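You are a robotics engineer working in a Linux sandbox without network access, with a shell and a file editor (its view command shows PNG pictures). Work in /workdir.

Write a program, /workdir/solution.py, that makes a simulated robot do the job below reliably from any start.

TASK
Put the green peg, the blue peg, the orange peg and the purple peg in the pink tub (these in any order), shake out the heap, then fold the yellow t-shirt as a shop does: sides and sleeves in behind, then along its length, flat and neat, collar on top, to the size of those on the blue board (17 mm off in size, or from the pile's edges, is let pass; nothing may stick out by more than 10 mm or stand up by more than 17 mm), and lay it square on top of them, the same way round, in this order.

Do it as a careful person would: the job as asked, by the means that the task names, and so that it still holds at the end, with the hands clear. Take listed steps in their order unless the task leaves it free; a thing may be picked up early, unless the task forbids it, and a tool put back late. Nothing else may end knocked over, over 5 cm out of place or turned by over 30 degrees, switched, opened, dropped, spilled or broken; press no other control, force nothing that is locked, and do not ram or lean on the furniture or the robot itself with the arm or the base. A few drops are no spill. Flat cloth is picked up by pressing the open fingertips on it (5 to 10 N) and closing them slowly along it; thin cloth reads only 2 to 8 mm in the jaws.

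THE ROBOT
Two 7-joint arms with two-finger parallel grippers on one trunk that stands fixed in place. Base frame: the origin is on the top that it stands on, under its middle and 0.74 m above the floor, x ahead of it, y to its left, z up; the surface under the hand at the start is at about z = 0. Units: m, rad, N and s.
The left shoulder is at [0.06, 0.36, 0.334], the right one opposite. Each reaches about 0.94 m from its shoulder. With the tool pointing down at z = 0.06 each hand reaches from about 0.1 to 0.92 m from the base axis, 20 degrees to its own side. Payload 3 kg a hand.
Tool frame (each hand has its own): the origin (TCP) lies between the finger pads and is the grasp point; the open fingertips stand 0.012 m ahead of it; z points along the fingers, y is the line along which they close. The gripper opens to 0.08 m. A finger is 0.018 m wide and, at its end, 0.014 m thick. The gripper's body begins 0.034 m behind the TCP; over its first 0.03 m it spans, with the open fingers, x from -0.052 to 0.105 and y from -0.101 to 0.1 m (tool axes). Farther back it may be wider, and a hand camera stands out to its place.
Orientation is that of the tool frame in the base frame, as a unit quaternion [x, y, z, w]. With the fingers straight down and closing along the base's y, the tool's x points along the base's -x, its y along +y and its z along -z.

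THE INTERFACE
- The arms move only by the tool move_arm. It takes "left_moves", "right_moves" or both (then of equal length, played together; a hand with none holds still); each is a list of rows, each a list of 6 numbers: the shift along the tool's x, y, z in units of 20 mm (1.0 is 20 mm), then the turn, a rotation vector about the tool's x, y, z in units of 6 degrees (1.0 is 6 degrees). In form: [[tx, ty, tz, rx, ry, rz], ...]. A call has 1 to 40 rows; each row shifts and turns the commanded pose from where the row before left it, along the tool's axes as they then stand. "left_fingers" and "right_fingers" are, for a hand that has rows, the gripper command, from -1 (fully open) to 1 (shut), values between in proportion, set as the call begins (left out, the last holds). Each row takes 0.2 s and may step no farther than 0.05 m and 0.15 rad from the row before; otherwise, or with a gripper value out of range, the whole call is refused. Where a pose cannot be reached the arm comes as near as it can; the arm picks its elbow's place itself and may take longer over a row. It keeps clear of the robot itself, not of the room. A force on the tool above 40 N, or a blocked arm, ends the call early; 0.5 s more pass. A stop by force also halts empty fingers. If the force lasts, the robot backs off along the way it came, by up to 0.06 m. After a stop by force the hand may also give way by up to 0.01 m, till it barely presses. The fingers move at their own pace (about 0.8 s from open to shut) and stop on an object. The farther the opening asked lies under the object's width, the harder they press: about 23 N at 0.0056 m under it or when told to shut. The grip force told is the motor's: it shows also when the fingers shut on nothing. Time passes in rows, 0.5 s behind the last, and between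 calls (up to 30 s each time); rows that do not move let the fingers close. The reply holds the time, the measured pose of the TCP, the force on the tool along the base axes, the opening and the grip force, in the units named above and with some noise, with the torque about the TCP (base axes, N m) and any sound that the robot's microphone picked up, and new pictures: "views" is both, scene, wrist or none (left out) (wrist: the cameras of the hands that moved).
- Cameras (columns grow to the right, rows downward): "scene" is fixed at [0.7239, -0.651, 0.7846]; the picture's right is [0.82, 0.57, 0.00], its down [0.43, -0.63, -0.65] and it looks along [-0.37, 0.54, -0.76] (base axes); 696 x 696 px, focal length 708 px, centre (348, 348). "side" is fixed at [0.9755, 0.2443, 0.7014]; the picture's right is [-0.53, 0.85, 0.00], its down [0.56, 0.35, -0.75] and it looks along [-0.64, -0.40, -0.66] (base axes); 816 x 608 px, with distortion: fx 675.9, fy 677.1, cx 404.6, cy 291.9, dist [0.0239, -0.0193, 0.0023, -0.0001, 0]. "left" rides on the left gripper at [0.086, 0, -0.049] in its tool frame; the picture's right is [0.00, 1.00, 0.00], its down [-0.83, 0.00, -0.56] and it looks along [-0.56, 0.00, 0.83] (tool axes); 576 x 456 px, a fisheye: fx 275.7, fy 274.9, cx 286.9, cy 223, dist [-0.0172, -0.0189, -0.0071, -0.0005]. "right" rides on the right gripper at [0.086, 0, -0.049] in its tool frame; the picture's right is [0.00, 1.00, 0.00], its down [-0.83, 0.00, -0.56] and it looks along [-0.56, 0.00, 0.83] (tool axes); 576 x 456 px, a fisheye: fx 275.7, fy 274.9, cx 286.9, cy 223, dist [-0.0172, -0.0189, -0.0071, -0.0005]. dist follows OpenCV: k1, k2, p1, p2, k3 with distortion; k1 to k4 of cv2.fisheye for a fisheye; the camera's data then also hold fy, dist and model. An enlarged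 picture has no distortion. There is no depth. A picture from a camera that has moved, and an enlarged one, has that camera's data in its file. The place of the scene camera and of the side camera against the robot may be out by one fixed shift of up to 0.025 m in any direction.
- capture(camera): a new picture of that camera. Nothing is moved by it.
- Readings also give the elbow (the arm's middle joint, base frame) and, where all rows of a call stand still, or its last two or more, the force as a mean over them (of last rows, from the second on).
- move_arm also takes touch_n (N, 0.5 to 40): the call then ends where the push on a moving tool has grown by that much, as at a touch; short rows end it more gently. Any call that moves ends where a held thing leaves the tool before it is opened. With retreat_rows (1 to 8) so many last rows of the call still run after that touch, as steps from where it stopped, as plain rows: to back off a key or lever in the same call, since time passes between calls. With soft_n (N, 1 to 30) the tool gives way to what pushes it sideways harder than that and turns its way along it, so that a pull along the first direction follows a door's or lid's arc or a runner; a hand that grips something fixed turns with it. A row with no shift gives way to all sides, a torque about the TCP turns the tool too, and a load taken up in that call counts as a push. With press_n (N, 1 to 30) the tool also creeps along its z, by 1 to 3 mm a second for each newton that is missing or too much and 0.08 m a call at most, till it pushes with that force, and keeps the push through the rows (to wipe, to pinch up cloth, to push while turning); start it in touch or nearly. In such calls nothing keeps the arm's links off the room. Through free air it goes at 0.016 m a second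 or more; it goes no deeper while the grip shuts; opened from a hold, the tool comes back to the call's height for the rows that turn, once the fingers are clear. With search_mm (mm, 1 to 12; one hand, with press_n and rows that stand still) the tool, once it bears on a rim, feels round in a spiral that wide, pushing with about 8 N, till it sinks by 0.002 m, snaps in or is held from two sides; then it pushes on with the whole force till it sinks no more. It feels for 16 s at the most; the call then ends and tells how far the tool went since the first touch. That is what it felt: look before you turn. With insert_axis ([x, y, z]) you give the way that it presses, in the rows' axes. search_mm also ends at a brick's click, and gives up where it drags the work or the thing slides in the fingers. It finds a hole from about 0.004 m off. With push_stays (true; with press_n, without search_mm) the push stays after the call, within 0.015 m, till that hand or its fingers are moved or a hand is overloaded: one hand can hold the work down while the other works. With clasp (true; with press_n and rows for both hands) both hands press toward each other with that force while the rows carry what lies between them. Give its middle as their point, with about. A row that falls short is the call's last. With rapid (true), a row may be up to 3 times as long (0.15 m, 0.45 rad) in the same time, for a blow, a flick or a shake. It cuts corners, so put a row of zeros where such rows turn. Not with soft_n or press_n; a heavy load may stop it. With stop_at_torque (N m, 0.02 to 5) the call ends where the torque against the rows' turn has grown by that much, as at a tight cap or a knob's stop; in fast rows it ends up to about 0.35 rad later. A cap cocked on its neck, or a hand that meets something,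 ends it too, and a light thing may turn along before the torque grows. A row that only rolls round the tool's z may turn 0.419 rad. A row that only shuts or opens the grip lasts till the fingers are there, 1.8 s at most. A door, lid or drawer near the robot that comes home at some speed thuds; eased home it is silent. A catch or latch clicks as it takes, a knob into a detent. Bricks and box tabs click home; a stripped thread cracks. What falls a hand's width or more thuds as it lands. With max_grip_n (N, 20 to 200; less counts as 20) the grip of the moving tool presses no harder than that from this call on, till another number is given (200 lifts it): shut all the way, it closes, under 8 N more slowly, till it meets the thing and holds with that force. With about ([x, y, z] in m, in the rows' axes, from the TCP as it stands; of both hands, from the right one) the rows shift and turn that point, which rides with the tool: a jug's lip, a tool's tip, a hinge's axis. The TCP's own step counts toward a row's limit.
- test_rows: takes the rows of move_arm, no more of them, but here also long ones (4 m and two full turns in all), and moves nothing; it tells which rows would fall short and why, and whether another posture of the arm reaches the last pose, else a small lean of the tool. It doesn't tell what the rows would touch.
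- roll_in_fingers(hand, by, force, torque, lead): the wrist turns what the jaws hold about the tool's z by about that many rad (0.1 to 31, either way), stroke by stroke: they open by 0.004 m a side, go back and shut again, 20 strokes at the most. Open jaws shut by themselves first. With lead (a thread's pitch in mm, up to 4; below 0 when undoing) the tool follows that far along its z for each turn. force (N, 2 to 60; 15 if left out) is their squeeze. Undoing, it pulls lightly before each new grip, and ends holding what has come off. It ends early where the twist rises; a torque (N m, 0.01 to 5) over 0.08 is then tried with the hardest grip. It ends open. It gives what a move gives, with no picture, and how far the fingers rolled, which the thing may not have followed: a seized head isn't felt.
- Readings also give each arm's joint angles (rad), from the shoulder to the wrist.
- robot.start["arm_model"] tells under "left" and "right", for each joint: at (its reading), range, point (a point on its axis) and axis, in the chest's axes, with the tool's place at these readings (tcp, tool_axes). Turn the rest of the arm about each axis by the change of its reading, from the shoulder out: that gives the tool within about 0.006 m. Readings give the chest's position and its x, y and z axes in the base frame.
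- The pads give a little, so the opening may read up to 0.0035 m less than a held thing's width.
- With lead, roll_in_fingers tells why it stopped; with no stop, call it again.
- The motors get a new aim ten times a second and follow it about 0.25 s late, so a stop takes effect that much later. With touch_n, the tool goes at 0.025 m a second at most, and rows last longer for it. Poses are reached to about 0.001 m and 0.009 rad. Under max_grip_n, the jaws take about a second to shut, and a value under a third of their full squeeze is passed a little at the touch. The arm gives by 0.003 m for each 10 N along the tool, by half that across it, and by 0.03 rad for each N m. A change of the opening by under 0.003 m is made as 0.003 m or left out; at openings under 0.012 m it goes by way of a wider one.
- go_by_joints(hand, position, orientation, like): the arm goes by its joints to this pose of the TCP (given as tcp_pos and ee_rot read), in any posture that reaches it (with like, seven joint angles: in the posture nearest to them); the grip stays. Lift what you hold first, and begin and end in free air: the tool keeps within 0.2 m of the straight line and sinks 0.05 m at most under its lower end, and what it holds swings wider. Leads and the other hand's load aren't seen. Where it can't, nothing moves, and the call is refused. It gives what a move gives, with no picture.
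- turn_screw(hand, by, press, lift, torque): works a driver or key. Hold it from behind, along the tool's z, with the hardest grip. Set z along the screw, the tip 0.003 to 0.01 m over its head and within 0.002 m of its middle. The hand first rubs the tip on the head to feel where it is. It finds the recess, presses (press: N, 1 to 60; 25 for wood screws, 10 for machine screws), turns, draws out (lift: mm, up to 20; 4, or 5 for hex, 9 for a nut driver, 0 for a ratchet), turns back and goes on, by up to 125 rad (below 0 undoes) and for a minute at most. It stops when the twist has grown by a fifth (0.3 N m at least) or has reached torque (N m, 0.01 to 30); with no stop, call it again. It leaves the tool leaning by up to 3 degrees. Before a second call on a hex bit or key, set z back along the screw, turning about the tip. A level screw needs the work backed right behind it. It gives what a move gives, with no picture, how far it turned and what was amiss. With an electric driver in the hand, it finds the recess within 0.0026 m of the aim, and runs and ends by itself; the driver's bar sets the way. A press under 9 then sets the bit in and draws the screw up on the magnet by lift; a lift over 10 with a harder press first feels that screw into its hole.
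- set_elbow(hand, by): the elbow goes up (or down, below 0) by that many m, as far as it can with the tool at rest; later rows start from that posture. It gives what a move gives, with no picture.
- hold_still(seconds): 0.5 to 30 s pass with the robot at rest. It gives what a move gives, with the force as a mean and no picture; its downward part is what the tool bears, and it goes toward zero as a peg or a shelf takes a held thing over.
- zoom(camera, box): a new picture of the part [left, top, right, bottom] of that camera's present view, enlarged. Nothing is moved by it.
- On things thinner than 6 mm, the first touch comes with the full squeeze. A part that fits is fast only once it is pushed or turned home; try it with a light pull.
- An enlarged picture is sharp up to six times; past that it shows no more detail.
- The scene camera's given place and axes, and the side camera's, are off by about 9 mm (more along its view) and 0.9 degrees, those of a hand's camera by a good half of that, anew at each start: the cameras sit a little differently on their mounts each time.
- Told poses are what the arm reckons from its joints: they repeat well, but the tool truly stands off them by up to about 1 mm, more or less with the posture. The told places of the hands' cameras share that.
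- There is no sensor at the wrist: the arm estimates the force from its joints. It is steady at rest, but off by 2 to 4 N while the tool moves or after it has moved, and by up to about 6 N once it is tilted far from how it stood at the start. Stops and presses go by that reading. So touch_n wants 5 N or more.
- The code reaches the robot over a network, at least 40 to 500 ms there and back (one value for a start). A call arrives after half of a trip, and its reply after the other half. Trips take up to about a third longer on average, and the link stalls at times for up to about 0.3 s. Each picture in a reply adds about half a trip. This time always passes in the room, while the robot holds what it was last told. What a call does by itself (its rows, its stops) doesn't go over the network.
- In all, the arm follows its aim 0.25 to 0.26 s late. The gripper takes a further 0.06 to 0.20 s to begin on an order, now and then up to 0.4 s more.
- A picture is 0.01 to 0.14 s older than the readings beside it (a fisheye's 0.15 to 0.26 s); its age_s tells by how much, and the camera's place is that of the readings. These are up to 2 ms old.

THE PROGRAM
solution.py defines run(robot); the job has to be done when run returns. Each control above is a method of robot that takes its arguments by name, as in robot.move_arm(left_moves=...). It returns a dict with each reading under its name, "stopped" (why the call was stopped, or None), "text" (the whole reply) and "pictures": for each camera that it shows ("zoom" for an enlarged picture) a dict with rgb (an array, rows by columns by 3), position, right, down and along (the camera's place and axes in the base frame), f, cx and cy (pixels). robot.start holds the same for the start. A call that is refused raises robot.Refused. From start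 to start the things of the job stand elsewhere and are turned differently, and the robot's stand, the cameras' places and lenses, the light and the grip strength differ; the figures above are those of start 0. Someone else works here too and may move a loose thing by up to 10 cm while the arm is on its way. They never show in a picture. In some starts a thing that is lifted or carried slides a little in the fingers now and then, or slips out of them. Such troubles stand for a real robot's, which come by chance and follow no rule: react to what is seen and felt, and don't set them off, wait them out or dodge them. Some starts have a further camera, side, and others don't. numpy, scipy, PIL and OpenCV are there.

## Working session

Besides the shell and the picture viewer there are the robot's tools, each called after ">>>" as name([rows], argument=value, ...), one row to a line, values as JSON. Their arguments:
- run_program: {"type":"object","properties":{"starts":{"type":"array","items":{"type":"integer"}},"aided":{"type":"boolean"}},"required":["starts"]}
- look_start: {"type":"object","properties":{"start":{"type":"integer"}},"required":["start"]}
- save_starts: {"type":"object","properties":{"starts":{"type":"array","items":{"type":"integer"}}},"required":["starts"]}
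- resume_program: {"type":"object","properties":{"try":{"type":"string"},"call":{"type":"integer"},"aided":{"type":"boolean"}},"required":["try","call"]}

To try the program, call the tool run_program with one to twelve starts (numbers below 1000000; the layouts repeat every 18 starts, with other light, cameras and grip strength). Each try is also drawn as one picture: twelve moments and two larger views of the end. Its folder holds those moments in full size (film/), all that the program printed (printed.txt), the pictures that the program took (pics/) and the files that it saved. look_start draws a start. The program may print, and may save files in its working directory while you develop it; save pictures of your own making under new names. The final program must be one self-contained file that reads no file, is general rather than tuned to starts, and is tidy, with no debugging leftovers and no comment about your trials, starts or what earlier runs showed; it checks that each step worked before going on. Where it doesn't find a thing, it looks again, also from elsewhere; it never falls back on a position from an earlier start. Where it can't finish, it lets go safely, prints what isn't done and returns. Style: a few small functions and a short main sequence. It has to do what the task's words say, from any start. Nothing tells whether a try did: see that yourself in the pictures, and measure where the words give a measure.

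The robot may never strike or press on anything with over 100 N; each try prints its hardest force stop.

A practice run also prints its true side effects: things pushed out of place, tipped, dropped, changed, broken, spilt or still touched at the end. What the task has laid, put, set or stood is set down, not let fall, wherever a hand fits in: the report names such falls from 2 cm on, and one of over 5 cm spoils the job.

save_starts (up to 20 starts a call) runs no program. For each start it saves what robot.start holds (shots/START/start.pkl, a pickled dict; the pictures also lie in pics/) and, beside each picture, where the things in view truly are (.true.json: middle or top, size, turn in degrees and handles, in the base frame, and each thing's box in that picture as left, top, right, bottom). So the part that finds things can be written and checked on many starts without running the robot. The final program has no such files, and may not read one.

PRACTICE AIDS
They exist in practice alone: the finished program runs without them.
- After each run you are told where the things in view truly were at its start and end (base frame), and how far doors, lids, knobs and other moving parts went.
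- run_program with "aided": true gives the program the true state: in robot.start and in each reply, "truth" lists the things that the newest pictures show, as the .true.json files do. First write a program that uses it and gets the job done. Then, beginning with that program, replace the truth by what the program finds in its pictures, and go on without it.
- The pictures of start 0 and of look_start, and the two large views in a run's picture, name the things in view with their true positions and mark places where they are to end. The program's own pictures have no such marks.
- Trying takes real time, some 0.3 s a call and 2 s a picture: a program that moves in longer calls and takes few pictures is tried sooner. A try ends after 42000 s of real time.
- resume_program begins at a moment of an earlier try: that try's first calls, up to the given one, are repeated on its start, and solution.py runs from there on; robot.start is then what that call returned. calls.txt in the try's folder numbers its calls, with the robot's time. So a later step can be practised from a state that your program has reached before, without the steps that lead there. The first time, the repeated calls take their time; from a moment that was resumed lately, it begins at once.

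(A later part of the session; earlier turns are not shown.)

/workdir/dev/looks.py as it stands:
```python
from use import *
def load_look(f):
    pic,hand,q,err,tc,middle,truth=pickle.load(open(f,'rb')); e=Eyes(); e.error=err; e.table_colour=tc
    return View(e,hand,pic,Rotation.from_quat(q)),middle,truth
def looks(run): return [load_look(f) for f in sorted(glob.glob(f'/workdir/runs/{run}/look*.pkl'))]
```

```bash
cd /workdir; head -c 29000 src/p6*.py
```

```text
# ---------------------------------------------------------------- seeing the shirt

class Outline:
    """The shirt as it lies, measured along an axis from collar to hem and across it to the left."""

    def __init__(self, view, middle, yaw, z=0.005):
        grid = grid_about(middle, 0.34, yaw)
        yellow = view.shows(grid, z, "yellow")
        found = blobs(opened(yellow == 1, 1), 1500)
        if not found:
            raise Trouble("the shirt isn't in sight")
        cloth = ndimage.binary_fill_holes(closed(found[0], 3))
        rim = cv2.dilate(np.pad(cloth, 2).astype("u1"), disc(2)) > 0
        self.whole = not np.isnan(np.pad(yellow, 2, constant_values=np.nan)[rim]).any()
        self.front_up = (opened(view.shows(grid, z, "blue", "board") == 1, 1) & cloth).sum() * CELL ** 2 > 0.001
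        self.points = grid[cloth]
        self.middle = self.points.mean(0)
        self.turn_to(yaw)

    def turn_to(self, yaw):
        self.yaw, self.axes = yaw, heading(np.array([yaw, yaw + 90]))
        self.along, self.across = self.axes @ self.points.T

    def place(self, along, across):
        return np.array([along, across]) @ self.axes

    def ends(self, across, width=0.012):
        """Where the cloth begins and ends along the axis, on a line beside it."""
        band = self.along[abs(self.across - across) < width / 2]
        if len(band) == 0:
            raise Trouble("the shirt isn't as it was laid")
        return np.array([band.min(), band.max()])

    def sides(self, first, last):
        """The right and left edges at each centimetre between two distances from the hem."""
        hem = np.percentile(self.along, 99.5)
        bands = [self.across[abs(hem - self.along - station) < 0.003] for station in np.arange(first, last, 0.01)]
        if min(map(len, bands)) == 0:
            raise Trouble("the shirt isn't as it was laid")
        return np.array([[band.min(), band.max()] for band in bands])

    def square_up(self, first, last, weights=(0.5, 0.5)):
        """Turn the axis along the side edges between two distances from the hem; gives the edges."""
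        for _ in range(2):
            edge = self.sides(first, last) @ weights
            self.turn_to(self.yaw - np.degrees(np.arctan(np.polyfit(np.arange(len(edge)) * 0.01, edge, 1)[0])))
        return np.median(self.sides(first, last), 0)

    def hem(self, yaw):
        """The right and left corners of a square end that faces about toward yaw, or None."""
        for _ in range(3):
            right, left = (self.points[np.argmax(self.points @ heading(yaw + turn))] for turn in (-45, 45))
            span, yaw = norm(left - right), bearing(left - right) - 90
        along, across = heading(np.array([yaw, yaw + 90])) @ (self.points - (left + right) / 2).T
        end = (along > -0.07) & (along < -0.01)
        filled = (end & (abs(across) < span / 2 - 0.01)).sum() * CELL ** 2 / (0.06 * (span - 0.02))
        square = filled > 0.9 and along.max() < 0.025 and abs(across[end]).max() < span / 2 + 0.03
        return (right, left) if square and 0.14 < span < 0.345 else None

    def tip(self, yaw, radius=0.035):
        """The middle of the cloth round its farthest point in a direction."""
        farthest = self.points[np.argmax(self.points @ heading(yaw))]
        return self.points[norm(self.points - farthest) < radius].mean(0)

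    def long_axis(self):
        """The bearing of the shirt's long axis, toward the left arm."""
        yaw = bearing(np.linalg.eigh(np.cov(self.points.T))[1][:, 1])
        return near(yaw, bearing(SHOULDER["left"][:2] - self.middle) + 10)


def see_shirt(work, middle, yaw):
    """The shirt's outline from right over it; looks all over the table if it isn't near the middle given."""
    for _ in range(4):
        try:
            shirt = Outline(work.look(middle), middle, yaw)
            if shirt.whole and norm(shirt.middle - middle) < 0.12:
                return shirt
            middle = shirt.middle
        except Trouble:
            middle = shirt_place(work.survey(SURVEY[2::-1]))
    raise Trouble("the shirt isn't in full view")


def see_pile(work):
    work.pile = Pile([work.look(work.pile.middle, 0.2, 0.42)], work.pile)
    work.table.set_pile(work.pile)
    return work.pile


def shirt_place(views):
    found = blobs(covered(views, TABLE, 0.02, "yellow"), 1000)
    if not found:
        raise Trouble("the shirt isn't in sight")
    return TABLE[found[0]].mean(0)


# ---------------------------------------------------------------- handling cloth

PINCH_Z = 0.0125
PINCH = {1: (2, 0.04, 20)}
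ALL_LAYERS, WITH_SIDES = 0.0029, 0.0045  # the least opening on the shirt's front and back, and with its sides under them


def check_hold(arms, hands):
    if not all(arms.holds(hand) and arms.opening(hand) < 0.03 for hand in hands):
        raise Trouble("the cloth isn't in the fingers")


def pinching(point, yaw, pitch=0.0, roll=0.0):
    """Waypoints over a point of the cloth and on it."""
    return [pose_at(point, z, yaw, pitch, roll) for z in (0.1, PINCH_Z)]


def tip_rise(pose):
    """How much higher a pitched hand must be for its fingertips to go no deeper than an upright one's."""
    return heading(abs(pose[4])) @ [0.012, 0.009] - 0.012


def nip(arms, poses, gap, thickness):
    """Press the open fingertips on the cloth and shut them; again, wider and harder, if layers are missed."""
    for hand, pose in poses.items():
        stiffer = np.interp(norm(pose[:2] - SHOULDER[hand][:2]), [0.3, 0.5], [0.001, 0])
        pose[2] += tip_rise(pose) + stiffer
    arms.follow({hand: [raised(pose, pose[2] + rise) for rise in (0.03, 0.012, 0.005, 0.002, 0)] for hand, pose in poses.items()})
    arms.shut(poses, max_grip_n=25)
    for more in (1, 2):
        thin = {hand: pose for hand, pose in poses.items() if arms.opening(hand) < thickness}
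        if thin:
            arms.follow({hand: [pose] * 4 + [raised(pose, pose[2] - 0.001 * more)]
                         for hand, pose in thin.items()}, opening=gap + 0.008 * more)
            arms.shut(thin, max_grip_n=25)
    check_hold(arms, poses)


def pinch(work, plans, gap, thickness=0.0006):
    """Pinch the cloth as the first fit plan begins; gives the rest of its ways."""
    ways = work.approach(plans, gap)
    nip(work.arms, {hand: way[1].copy() for hand, way in ways.items()}, gap, thickness)
    return part(ways, 2)


def leaning(yaw, toward, lean):
    """Yaw, pitch and roll of a hand whose body leans toward a bearing."""
    return np.r_[yaw, lean * heading(yaw - toward)]


def laying(end, travel, drop, yaw, z, lean=25.0, stroke=0.045):
    """Waypoints that lay cloth which hangs by drop so that the fingers finish at end, stroke it, and rise."""
    way = [pose_at(end - heading(travel) * (h - z), h, yaw) for h in np.linspace(drop, 0.06, 3 if drop > 0.2 else 2)]
    beyond, tilt = end + stroke * heading(travel), leaning(yaw, travel, lean)
    return way + [pose_at(end, z, *tilt), pose_at(beyond, z, *tilt), pose_at(beyond, 0.12, yaw)]


def lay_down(arms, ways, opening=0.016, step=0.04):
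    """Follow the ways to the third last waypoint, open there, and stroke the held edge flat on the way out."""
    arms.follow(part(ways, 0, -2), step)
    arms.follow({hand: [way[-3]] * 2 + [*np.linspace(way[-3], way[-2], 5), way[-2] + [0, 0, 0.03, 0, 0, 0], way[-1]]
                 for hand, way in ways.items()}, opening=opening)


def shake(arms, yaw):
    """Flick what hangs between the hands to and fro."""
    offsets = [np.r_[out * heading(yaw), up, 0, 0, 0] for out, up in
               ((0.055, 0.045), (-0.045, 0), (0.055, 0.045), (-0.045, 0), (0.035, 0.04), (0, 0), (0, 0))]
    arms.play({hand: arms.pose(hand) + offsets for hand in HANDS}, rapid=True)
    check_hold(arms, HANDS)


# ---------------------------------------------------------------- shaking out

Site = namedtuple("Site", "hem yaw middle")
# A t-shirt's rough outline, from the middle of its hem, and where the hands will work on it.
SHIRT = np.array([[along, side * across] for side in (1, -1) for along, across in
                  [(0, 0), (0, 0.08), (0, 0.156), (-0.06, 0.156), (-0.12, 0.156), (-0.18, 0.156), (-0.27, 0.2),
                   (-0.33, 0.2), (-0.39, 0.125), (-0.44, 0.055), (-0.15, 0.06), (-0.3, 0.08)]])
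STANCES = [((-0.44, 0.14, 0.5), (-0.44, -0.14, 0.5)), ((0, 0.14, 0.02), (0, -0.14, 0.02)),
           ((0, 0.09, 0.02), (-0.395, 0.09, 0.02)), ((0, -0.09, 0.02), (-0.395, -0.09, 0.02))]


def choose_site(table):
    """The place with the most room for the flat shirt, in reach of both hands."""
    hems, best = TABLE[::3, ::3][table.room[::3, ::3] > 0.01], []
    for yaw in range(-10, 91, 5):
        axes = heading(np.array([yaw, yaw + 90]))
        score = table.read(table.room, hems[:, None] + SHIRT @ axes).min(1).clip(None, 0.06)
        top = np.argsort(-score)[:400]
        for stance in STANCES:
            poses = {hand: np.c_[hems[top] + place[:2] @ axes, np.tile([place[2], 0, 0, 0], (len(top), 1))]
                     for hand, place in zip(HANDS, np.array(stance))}
            for hand, pose in poses.items():
                pose[:, 3] = bearing(pose[:, :2] - SHOULDER[hand][:2]) + WRIST_MIDDLE[hand]
                score[top] = np.min([score[top], reach_margin(hand, pose) + 0.03, norm(pose[:, :2]) - 0.15], 0)
            score[top] = np.minimum(score[top], arms_apart(poses) + 0.03)
        best.append((score[top].max(), yaw, hems[top[score[top].argmax()]]))
    _, yaw, hem = max(best, key=lambda entry: entry[0])
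    return Site(hem, yaw, hem - 0.22 * heading(yaw))


def pull_out(work, heap, site):
    """Draw the heap's end toward the left hand; gives where the heap's middle then lies."""
    yaw = heap.long_axis()
    tip, tail = heap.tip(yaw), heap.tip(yaw + 180)
    ends = grid_about(tip, 0.3, cell=0.01).reshape(-1, 2)
    ends = ends[(abs(norm(ends - tip) - 0.24) < 0.02) & (norm(ends - tail) > min(0.35, norm(tip - tail) + 0.2))]
    score = [work.table.read(work.table.room, tip + (ends - tip) * share) - 0.05 for share in (0.5, 0.75, 1)]
    for hand in HANDS:
        out = norm(ends - SHOULDER[hand][:2])
        score += [0.76 - out, out - 0.27]
    end = ends[np.argmax(np.min(score, 0))]
    drawn = yaw + wrap(bearing(end - heap.middle) - yaw)
    way = [*pinching(tip, yaw), pose_at(tip, 0.06, yaw), pose_at((tip + end) / 2, 0.12, (yaw + drawn) / 2),
           *laying(end, drawn, 0.06, drawn, 0.024, 0, 0.03)[1:]]
    lay_down(work.arms, pinch(work, either_hand(work.table, way, PINCH), 0.05), 0.04)
    return (end + tail) / 2


def two_ends(shirt):
    """For each hand, the end of the shirt on its side."""
    return {hand: shirt.tip(shirt.long_axis() + 90 - 90 * side) for hand, side in SIDES.items()}


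def spread(work, drawn, site):
    """Lift the shirt by its two ends, stretch it, shake it, and lay it down toward the robot."""
    arms, ways, (along, across) = work.arms, {}, heading(np.array([site.yaw, site.yaw + 90]))
    start, yaw = site.yaw + 90 + wrap(drawn.long_axis() - site.yaw - 90), site.yaw + 90
    for (hand, side), tip in zip(SIDES.items(), two_ends(drawn).values()):
        held = site.hem - 0.13 * along + side * 0.165 * across
        ways[hand] = [*pinching(tip, start), pose_at(tip, 0.2, start),
                      pose_at(0.7 * tip + 0.3 * held, 0.42, 0.7 * start + 0.3 * yaw), pose_at(held, 0.42 - 0.015 * side, yaw),
                      *(pose_at(site.hem + out * along + side * wide * across, z, yaw) for out, wide, z in
                        ((0, 0.23, 0.33 - 0.015 * side), (-0.17, 0.21, 0.17), (-0.33, 0.17, 0.04), (-0.33, 0.17, 0.04), (-0.33, 0.17, 0.13)))]
    ways = pinch(work, fitted(work.table, ways, PINCH), 0.05)
    arms.follow(part(ways, 0, 3))
    check_hold(arms, HANDS)
    arms.follow({hand: [way[2] + np.r_[SIDES[hand] * 0.05 * across, 0, 0, 0, 0]] for hand, way in ways.items()})
    arms.follow({hand: [way[2] + np.r_[SIDES[hand] * 0.085 * across, 0, 0, 0, 0]] for hand, way in ways.items()}, step=0.01, touch_n=5)
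    span = (arms.pose("left") - arms.pose("right"))[:2] @ across - 0.015
    for hand, way in ways.items():
        out = SIDES[hand] * (way[2:, :2] - site.hem) @ across
        way[2:, :2] += np.outer(SIDES[hand] * (np.minimum(np.r_[span, out[1:]], span / 2) - out), across)
    arms.follow(part(ways, 2, 3))
    shake(arms, site.yaw)
    lay_down(arms, part(ways, 3), 0.05)
    return site.middle + 0.03 * along


def lay_flat(work, shirt, site):
    """Lift the shirt by its hem's corners, shake it, and lay it out with the collar toward the robot."""
    arms, ways, grips = work.arms, {}, {}
    right, left = shirt.hem(site.yaw)
    shirt.turn_to(site.yaw + wrap(bearing(left - right) - 90 - site.yaw))
    for (hand, side), corner in zip(SIDES.items(), (left, right)):
        across = corner @ shirt.axes[1] - side * 0.016
        grips[hand] = shirt.place(shirt.ends(across)[1] - 0.005, across)
    span, along = norm(grips["left"] - grips["right"]) - 0.003, heading(site.yaw)
    for hand, side in SIDES.items():
        end = site.hem + side * heading(site.yaw + 90) * span / 2 - 0.026 * along
        ways[hand] = [*pinching(grips[hand], shirt.yaw + 90), pose_at(grips[hand] - 0.12 * shirt.axes[0], 0.25, shirt.yaw + 90),
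                      pose_at(end - 0.3 * along, 0.5, site.yaw + 90), *laying(end, site.yaw, 0.47, site.yaw + 90, 0.023)]
    ways = pinch(work, fitted(work.table, ways, PINCH), 0.045)
    arms.follow(part(ways, 0, 2))
    shake(arms, site.yaw)
    lay_down(arms, part(ways, 2))
    return site.middle


# ---------------------------------------------------------------- folding

def side_plans(table, shirt, side, at_hem, at_shoulder, beyond):
    """Plans that lift the shirt on a line along it, so that its side hangs, and lay it back with the side underneath.

    The line is laid a little beyond where it lay, which draws the body taut."""
    grips = {"left": shirt.place(shirt.ends(at_hem)[1] - 0.014, at_hem),
             "right": shirt.place(shirt.ends(at_shoulder)[0] + 0.02, at_shoulder)}
    out = side * shirt.axes[1]
    return fitted(table, {hand: [*pinching(grip, shirt.yaw), pose_at(grip - 0.015 * out, 0.06, shirt.yaw),
                                 *laying(grip + beyond * out, shirt.yaw + 90 * side, 0.16, shirt.yaw, 0.026)]
                          for hand, grip in grips.items()}, PINCH)


def fold_first_side(work, shirt, site):
    """Fold the side that has more room, and draw the shirt that way if the other side needs it."""
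    middle, half, options = shirt.square_up(0.03, 0.2).mean(), work.pile.size[1] / 2 - 0.007, []
    for shift, side in itertools.product((0, 0.015, 0.03), (1, -1)):
        first = side_plans(work.table, shirt, side, middle + side * (half - 0.008), middle + side * half, 0.014 + shift)
        moved = copy.copy(shirt)
        moved.points = shirt.points + side * (shift + 0.015) * shirt.axes[1]
        moved.turn_to(shirt.yaw)
        line = middle + side * (shift + 0.015 - half)
        options.append((max(first[0].lack, side_plans(work.table, moved, -side, line, line, 0)[0].lack), first))
        if options[-1][0] < 0.002:
            break
    lay_down(work.arms, pinch(work, min(options, key=lambda option: round(option[0], 3))[1], 0.05, ALL_LAYERS))
    return shirt.middle


def fold_second_side(work, shirt, site):
    """Fold the side whose sleeve still shows, to the width of the pile."""
    body, chest = np.median(shirt.sides(0.03, 0.2), 0), shirt.sides(0.27, 0.35)
    side = 1 if chest[:, 1].max() - body[1] > body[0] - chest[:, 0].min() else -1
    done = (1 - side) // 2
    shirt.square_up(0.01, 0.39, np.eye(2)[done])
    at_hem, at_shoulder = (np.median(shirt.sides(first, first + 0.06)[:, done]) for first in (0.02, 0.33))
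    width = work.pile.size[1] - 0.016
    plans = side_plans(work.table, shirt, side, at_hem + side * (width - 0.002), at_shoulder + side * width, 0)
    lay_down(work.arms, pinch(work, plans, 0.05, ALL_LAYERS))
    return shirt.middle


# Where the fingertips go along the pile and how high over it, and the share of the hands' twist that is left there.
LAY = [(-0.095, 0.245, 1), (-0.095, 0.205, 1), (-0.0507, 0.155, 1), (-0.0063, 0.105, 0.6), (0.038, 0.055, 0.3),
       (0.078, 0.021, 0), (0.118, 0.021, 0), (0.118, 0.11, 0)]
STACK = {1: ((2, 0.06), (1, 0.03), (20, 0.03)), 4: ((0.3, 2), (0.03, 0.2), (0.3, 20)), 6: (0.2, (0.03, 0.2), 0.05),
         **dict.fromkeys(range(7, 12), (0.2, (0.3, 0.1), 0.04)), 12: (0.2, (0.2, 0.1), 0.04), 13: (0.2, (0.1, 0.05), 0.04)}
DIPS = [-90] * 6 + [27] * 5 + [24, 10, 3, -5, -90, -90]


def stack_way(hand, strip, pile, grip, across, lean, twist, roll=0):
    """One hand's waypoints: it pinches the strip in its turn, twists outward, and lays it so far across the pile."""
    side, hang, aside = SIDES[hand], lean + twist, grip - 0.13 * strip.axes[1]
    start = {"left": [(grip, 0.1, lean), (grip, PINCH_Z, lean), *[(grip, 0.022, 0)] * 3, (grip, 0.06, 0)],
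             "right": [*[(aside, 0.16, lean)] * 3, (grip, 0.1, lean), (grip, PINCH_Z, lean), (grip, 0.06, lean + 7)]}[hand]
    poses = [pose_at(point, z, strip.yaw - 90 * side, -tilt) for point, z, tilt in [*start, (grip, 0.2, hang)]]
    # The unlike grips turn the cloth a little to the left, so the hands draw it taut and lay it turned to the right.
    yaw, (out, behind) = strip.yaw + wrap(pile.yaw - strip.yaw) - 3.5, {"left": (0.022, 0), "right": (0.007, 0.005)}[hand]
    tips = [pose_at(grip + out * strip.axes[1], pile.top + LAY[0][1], strip.yaw - 90 * side, -hang, -side * roll / 2)]
    for along, z, share in LAY:
        place = pile.middle + [along - behind * (1 - share), across + out] @ heading(np.array([yaw, yaw + 90]))
        tilt = share * np.array([twist, roll]) + (1 - share) * np.array([18, 25])
        tips.append(pose_at(place, pile.top + z, yaw - 90 * side, -lean - tilt[0], -side * tilt[1]))
    tips = np.array([tips[0], np.mean(tips[:2], 0), *tips[1:]])
    tips[:, :3] -= rotation(tips).apply([0, 0, 1]) * [0.02, 0.02, 0.012]
    return [*poses, *tips]


def stack_plans(table, strip, pile):
    """Plans that lift the strip on the line of its last fold and lay it on the pile, the hem's half underneath.

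    The sides stay tucked in only if each hand twists outward after its pinch. Over the pile the left hand has to lean
    inward, away from its arm's base, so it pinches first and leaning farther in still."""
    strip.square_up(0.03, 0.38)
    line = np.percentile(strip.along, 0.02) + pile.size[0] - 0.004
    from_hem = np.percentile(strip.along, 99.5) - line
    right, left = np.median(strip.sides(from_hem - 0.02, from_hem + 0.02), 0) + [0.015, -0.052]
    middle = np.median(strip.sides(from_hem, from_hem + 0.17).mean(1))
    choices = [{"left": stack_way("left", strip, pile, strip.place(line, left), left - middle, -45, 35, roll),
                "right": stack_way("right", strip, pile, strip.place(line, right), right - middle, lean, twist)}
               for roll, (lean, twist) in itertools.product((30, -30), ((24, 36), (42, 32)))]
    for folded in (0.203, 0.215, FOLDED):
        plans = [plan for ways in choices for plan in fitted(table, ways, STACK, spare=0.002, folded=folded, dips=DIPS)]
        yield from sorted(plans, key=lambda plan: (plan.lack > 0.008, plan.cost + abs(plan.ways["right"][4, 4])))[:2]


def shove(work, goal):
    """Push the board by its edge, along the axis that points nearest to a place for the pile.

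    The fingertips graze the table and lean only a little, or they would wedge on the edge."""
    arms, pile = work.arms, work.pile
    hand, quarter = min(HANDS, key=lambda hand: norm(pile.middle - SHOULDER[hand][:2])), pile.quarter(goal - pile.middle)
    travel = pile.yaw + 90 * quarter
    ahead = heading(travel)
    touch, far = pile.middle - (work.pushed_from.size[quarter % 2] / 2 + 0.028) * ahead, (goal - pile.middle) @ ahead
    way = [unwound(hand, pose_at(touch + out * ahead, z, travel + 180, 20))
           for out, z in ((-0.025, 0.13), (-0.025, 0.03), (-0.025, 0.017), (-0.012, 0.0148), (far, 0.0152))]
    work.go({hand: way[0]}, opening=0.08)
    arms.follow({hand: way[1:2]})
    with suppress(Trouble):
        arms.play(interpolate({hand: [arms.pose(hand), *way[2:]]}, 0.012))
    pile.middle = pile.middle + max((arms.pose(hand)[:2] - touch) @ ahead, 0) * ahead
    back = arms.pose(hand) - np.r_[0.025 * ahead, 0, 0, 0, 0]
    arms.play(interpolate({hand: [arms.pose(hand), back, raised(back, 0.1)]}, 0.025))
    work.table.set_pile(pile)


def push_pile(work, goal):
    for _ in range(3):
        shove(work, goal)
        if norm(see_pile(work).middle - goal) < 0.02:
            return
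    raise Trouble("the board doesn't go where it is pushed")


def put_pile_back(work):
    if work.pushed_from:
        if norm(see_pile(work).middle - work.pushed_from.middle) > 0.015:
            push_pile(work, work.pushed_from.middle)
        work.pushed_from = None


def stack(work, strip, site):
    """Fold the strip along its length onto the pile; a board that is out of reach is pushed nearer first."""
    arms, pile, gap = work.arms, see_pile(work), 0.055
    if norm(pile.in_reach() - pile.middle) > 0.015:
        work.pushed_from = copy.copy(pile)
        push_pile(work, pile.in_reach())
    ways = work.approach(stack_plans(work.table, strip, work.pile), gap, 0.008)
    nip(arms, {"left": ways["left"][1].copy()}, gap, WITH_SIDES)
    arms.follow(part(ways, 2, 4))
    nip(arms, {"right": ways["right"][4].copy()}, gap, WITH_SIDES)
    arms.follow(part(ways, 5, 10), step=0.025)
    check_hold(arms, HANDS)
    lay_down(arms, part(ways, 10), 0.02, 0.025)
    return work.pile.middle


def pat_plans(table, pile, leftmost):
    """Plans that dab the shirt's folded end and its middle, from its right edge so far to the left."""
    spots = np.array(list(itertools.product((-0.005, 0.045), np.linspace(-0.066, leftmost, 4))))
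    dabs = [pose_at(pile.middle + spot, pile.top + rise, pile.yaw + 90)
            for spot in spots @ heading(np.array([pile.yaw, pile.yaw + 90])) for rise in (0.06, 0.018, 0.018, 0.06)]
    way = [raised(dabs[0], TRAVEL_Z), *dabs, raised(dabs[-1], TRAVEL_Z)]
    return either_hand(table, way, {index: (0.2, 0.05, 2) for index, pose in enumerate(way) if pose[2] < pile.top + 0.02})


def pat(work):
    """Press the shirt on the pile flat with the open fingertips, as far to the left as there is room."""
    arms, pile = work.arms, work.pile
    work.table.add(inside(TABLE, pile.middle, pile.size, pile.yaw), pile.top + 0.01)
    plans = [plan for leftmost in (0.066, 0.055, 0.044) for plan in pat_plans(work.table, pile, leftmost)]
    plans = iter(sorted(plans, key=lambda plan: plan.cost > 20))
    for _ in range(2):
        (hand, way), = work.approach(plans, 0.08).items()
        with suppress(OutOfReach):
            return arms.follow({hand: [raised(pose, pose[2] + tip_rise(pose)) for pose in way[1:]]}, step=0.03)
        arms.rise(hand, TRAVEL_Z)
    raise Trouble("the shirt isn't pressed flat")


ROUNDS = 12


def next_step(shirt, site):
    """What the shirt needs next, going by how it lies."""
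    hem = shirt.hem(site.yaw)
    if hem and shirt.front_up and abs(wrap(bearing(hem[1] - hem[0]) - 90 - site.yaw)) < 25:
        length, width = np.ptp(shirt.along), np.ptp(shirt.square_up(0.03, 0.17))
        for shortest, narrowest, widest, step in ((0.415, 0.29, 0.34, fold_first_side), (0.415, 0.215, 0.28, fold_second_side),
                                                  (0.415, 0.15, 0.215, stack)):
            if 0 < length - shortest < 0.075 and narrowest < width <= widest:
                return step
    if hem and norm(hem[1] - hem[0]) > 0.265:
        return lay_flat
    ends = two_ends(shirt)
    in_reach = all(norm(end - SHOULDER[hand][:2]) < 0.82 for hand, end in ends.items())
    return spread if in_reach and norm(ends["left"] - ends["right"]) > 0.27 else pull_out


def faults(work):
    """What is amiss with the shirt as it lies on the pile."""
    pile = work.pile
    shirt = Outline(work.look(pile.middle, 0.2, 0.42), pile.middle, pile.yaw, pile.top + 0.016)
    edges = np.percentile([shirt.along, shirt.across], [0.02, 99.98], 1) - shirt.axes @ pile.middle
    size, off = abs(edges[1] - edges[0] - pile.size).max(), abs(edges - np.outer([-0.5, 0.5], pile.size)).max()
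    return [text for text, amiss in ((f"the shirt is {1000 * size:.0f} mm off the size of the others", size > 0.017),
                                     (f"the shirt lies {1000 * off:.0f} mm off the pile's edges", off > 0.017),
                                     ("the shirt's front isn't on top", not shirt.front_up)) if amiss]


def fold_shirt(work, views):
    """Look at the shirt and do what it needs next, till it is on the pile."""
    work.pile = Pile(views)
    work.arms.table = Table(views, work.pile)
    site, middle = choose_site(work.table), shirt_place(views)
    see_pile(work)
    for _ in range(ROUNDS):
        try:
            shirt = see_shirt(work, middle, site.yaw)
            step = next_step(shirt, site)
            middle = step(work, shirt, site)
            if step is stack:
                return
        except Trouble as trouble:
            print(f"Looking again: {trouble}.")
            work.let_go()
            put_pile_back(work)
    raise Trouble("the shirt isn't folded and on the pile")


def run(robot):
    work, undone = Work(robot), []
    try:
        views, left_out = put_pegs_away(work)
        undone += [f"the {colour} peg isn't in the tub" for colour in left_out]
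        fold_shirt(work, views)
        pat(work)
        undone += faults(work)
    except (Trouble, robot.Refused) as trouble:
        undone.append(f"the job was broken off: {trouble}")
        work.let_go()
    try:
        put_pile_back(work)
        work.go({})
    except (Trouble, robot.Refused) as trouble:
        undone.append(f"the table isn't left in order: {trouble}")
        work.let_go()
    print("Not done: " + "; ".join(undone) + "." if undone else "Done.")
```

```bash
cd /workdir; tail -c +29001 src/p6*.py; cat dev/t_fin.py dev/log.py dev/mk.sh
```

```text
from looks import *
import re
# t_fin.py cols run...  ortho of the faults look in the frame of the pile as last measured before the stack
def final_look(run):
    txt=open(f'/workdir/runs/{run}/log.txt').read(); call=int(re.findall(r'\n(\d+) zoom faults',txt)[-1]); pre=txt[:txt.rindex('zoom faults')]
    m=re.findall(r'PILE \[(.*?)\] \[(.*?)\] (\S+)',pre)[-1]; f=[f for f in sorted(glob.glob(f'/workdir/runs/{run}/look*.pkl')) if int(f[-7:-4])>=call][0]
    return load_look(f)[0],np.array(m[0].split(),float),float(m[2])
if __name__=='__main__':
    ims=[]
    for run in sys.argv[2:]:
        v,c,y=final_look(run); g=grid_about(c,0.16,y,0.16/220); im=np.ascontiguousarray(ortho(v,g,0.066)[::-1,::-1]); s=220/0.16
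        cv2.rectangle(im,(int(220-.0945*s),int(220-.1145*s)),(int(220+.0945*s),int(220+.1145*s)),(255,0,0),1)
        o=Outline(v,c,y,0.066); a,b=o.along-o.axes[0]@c,o.across-o.axes[1]@c
        print(run,'u %.3f %.3f'%(a.min(),a.max()),'v',[(np.array([b[abs(a-u)<0.004].min(),b[abs(a-u)<0.004].max()])*1000).round().astype(int).tolist() for u in (-0.08,-0.05,0,0.05,0.09)])
        ims.append(label(im,run[-3:]))
    save('v/a.jpg',tile(ims,int(sys.argv[1])))


# ---- dev: logging
import os, sys, time, pickle, traceback
START = int(os.getcwd().split('start')[-1]) if 'start' in os.getcwd() else 0
LOG = open('log.txt', 'w'); T0 = time.time(); DEV = dict(n=0, shots=True)
def log(*a): print(*a, file=LOG, flush=True)
def stack_names(): return '/'.join([f.name for f in traceback.extract_stack() if f.filename == __file__ or 'solution' in f.filename][2:-2][-4:])
def shirt_truth(r):
    for t in r.get('truth') or []:
        if t['name'] == 'yellow t-shirt': return {k: v for k, v in t.items() if k not in ('name', 'box')}
def names_now(): return [f.name for f in traceback.extract_stack()]
class Spy:
    def __init__(s, robot): s.r, s.start, s.Refused = robot, robot.start, robot.Refused
    def __getattr__(s, name):
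        def call(**k):
            DEV['n'] += 1; where = stack_names()
            if time.time() - T0 > DEV.get("limit", 7800) or DEV['n'] > 320: raise TimeoutError('watchdog')
            if DEV['shots'] and name == 'move_arm' and k.get('views') == 'none' and (('max_grip_n' in k or len(k.get('left_moves', [])) > 8) and 'stack' in names_now() and 'go' not in names_now() or DEV.pop('snap', 0)): k['views'] = 'both'
            try: r = getattr(s.r, name)(**k)
            except s.Refused as e: log(DEV['n'], name, where, 'REFUSED', e); raise
            line = f"{DEV['n']} {name} {where} t={r.get('time')} real={time.time() - T0:.0f} {r.get('stopped') or ''}"
            for h in HANDS:
                if h + '_moves' in k and name == 'move_arm':
                    e = (Rotation.from_quat(r[h + '_ee_rot']) * DOWN.inv()).as_euler('ZYX', degrees=True).round().astype(int).tolist()
                    line += f" | {h[0]}{len(k.get(h + '_moves', []))} {r[h + '_tcp_pos']} {e} F{r[h + '_force']} g{r[h + '_finger_gap']} {r[h + '_grip_force']} el{np.round(r[h + '_joint angles'], 1).tolist()}"
                if name == 'go_by_joints' and h == k['hand']: line += f" {h} {r[h + '_tcp_pos']} {r[h + '_joint angles']}"
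            log(line)
            extra = [l for l in r.get('text', '').split('\n') if l and l.split(':')[0].split('_')[-1] not in ('time', 'pos', 'rot', 'force', 'torque', 'gap', 'joint angles', 'elbow', 'chest position', 'chest axes', 'mean force') and 'joints allow' not in l]
            if extra: log('      ', extra)
            for t in r.get('truth') or []:
                if t['name'].startswith('folded') and t['centre'][2] > 0.03: DEV['pile'] = (t['centre'], t['yaw'])
                if 'centre' in t and 'yellow t' not in t['name']:
                    was = DEV.setdefault('at', {}).setdefault(t['name'], t['centre'])
                    if norm(np.subtract(was, t['centre'])) > 0.003: log('      MOVED', t['name'], was, t['centre'], t.get('yaw'), t.get('tilt')); DEV['at'][t['name']] = t['centre']
            if r.get('pictures') and shirt_truth(r) and 'peg' not in where and 'survey' not in where:
                DEV['truth'] = shirt_truth(r); log('      SHIRT', DEV['truth'])
            return r
        return call
_look = Work.look
def look_saved(s, middle, *a, **k):
    v = _look(s, middle, *a, **k); t = DEV.get('truth') or {}
    pickle.dump((v.picture, v.hand, v.tool.as_quat(), s.eyes.error, s.eyes.table_colour, middle, t), open(f"look{DEV['n']:03d}.pkl", 'wb'))
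    return v
Work.look = look_saved
_app = Work.approach
def plan_logged(s, plans, opening, *a):
    seen = []; t = time.process_time()
    def gen():
        for p in plans: seen.append(p); yield p
    W = _app(s, gen(), opening, *a); p = [p for p in seen if p.ways is W][0]
    log('   PLAN #%d lack %.3f cost %.0f cpu %.1f' % (len(seen), p.lack, p.cost, time.process_time() - t))
    for h in W: log('      ', h, [[*q[:3].round(3).tolist(), *q[3:].round().astype(int).tolist()] for q in W[h]])
    return W
Work.approach = plan_logged
_next = next_step
def next_step(shirt, site, *a):
    step = _next(shirt, site, *a); log('   NEXT', step.__name__, 'yaw %.1f len %.3f' % (shirt.yaw, np.ptp(shirt.along)), 'middle', shirt.middle.round(3), 'front', shirt.front_up, site); return step
_pile = Pile.__init__
def pile_logged(s, *a):
    _pile(s, *a); log('   PILE', s.middle.round(4), s.size.round(4), round(float(s.yaw), 1), 'TRUE', DEV.get('pile'))
Pile.__init__ = pile_logged
_lay = lay_down
_run = run
def run(robot):
    globals().update(VARIANTS.get(START, {}))
    try: (MAIN or _run)(Spy(robot))
    except Exception as e:
        log(traceback.format_exc()); print('STOP', DEV['n'], repr(e), [f.name for f in traceback.extract_tb(e.__traceback__)][2:])
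    print('calls', DEV['n'], 'real %.0f' % (time.time() - T0))
MAIN = None; VARIANTS = {}
#!/bin/bash
# mk.sh [dev files...] : build solution.py
cd /workdir; cat src/p[0-9]_*.py > solution.py; for f in "$@"; do cat dev/$f.py >> solution.py; done; python3 -m py_compile solution.py && wc -l solution.py
```

```bash
cd /workdir/dev; export OMP_NUM_THREADS=1; ls ../runs | grep 033; python3 t_fin.py 4 $(ls ../runs | grep 033_); ls ../runs/033_start332
```

```text
033_start324
033_start325
033_start327
033_start328
033_start330
033_start331
033_start332
033_start333
033_start335
033_start336
033_start338
033_start341
033_start324 u -0.104 0.124 v [[-98, 84], [-100, 96], [-100, 90], [-92, 84], [-88, 82]]
033_start325 u -0.098 0.126 v [[-86, 92], [-102, 96], [-102, 94], [-92, 88], [-88, 84]]
033_start327 u -0.112 0.112 v [[-100, 102], [-100, 106], [-98, 102], [-92, 100], [-88, 86]]
033_start328 u -0.104 0.132 v [[-90, 102], [-102, 108], [-102, 106], [-92, 98], [-86, 84]]
033_start330 u -0.122 0.118 v [[-104, 90], [-110, 106], [-106, 100], [-100, 86], [-94, 84]]
033_start331 u -0.114 0.114 v [[-98, 90], [-106, 92], [-102, 90], [-90, 88], [-88, 82]]
033_start332 u -0.118 0.114 v [[-110, 82], [-114, 94], [-106, 102], [-94, 88], [-88, 86]]
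033_start333 u -0.112 0.116 v [[-96, 100], [-98, 104], [-92, 104], [-84, 100], [-78, 86]]
033_start335 u -0.114 0.130 v [[-94, 74], [-110, 82], [-106, 92], [-94, 98], [-88, 92]]
033_start336 u -0.104 0.128 v [[-108, 80], [-110, 80], [-108, 82], [-98, 84], [-92, 82]]
033_start338 u -0.116 0.114 v [[-102, 84], [-104, 94], [-98, 94], [-88, 92], [-84, 84]]
033_start341 u -0.116 0.112 v [[-92, 94], [-98, 96], [-90, 90], [-90, 90], [-86, 88]]
calls.txt
film
film.png
log.txt
look042.pkl
look044.pkl
look053.pkl
look068.pkl
look078.pkl
look087.pkl
look096.pkl
look098.pkl
look125.pkl
pics
printed.txt
solution.py
```

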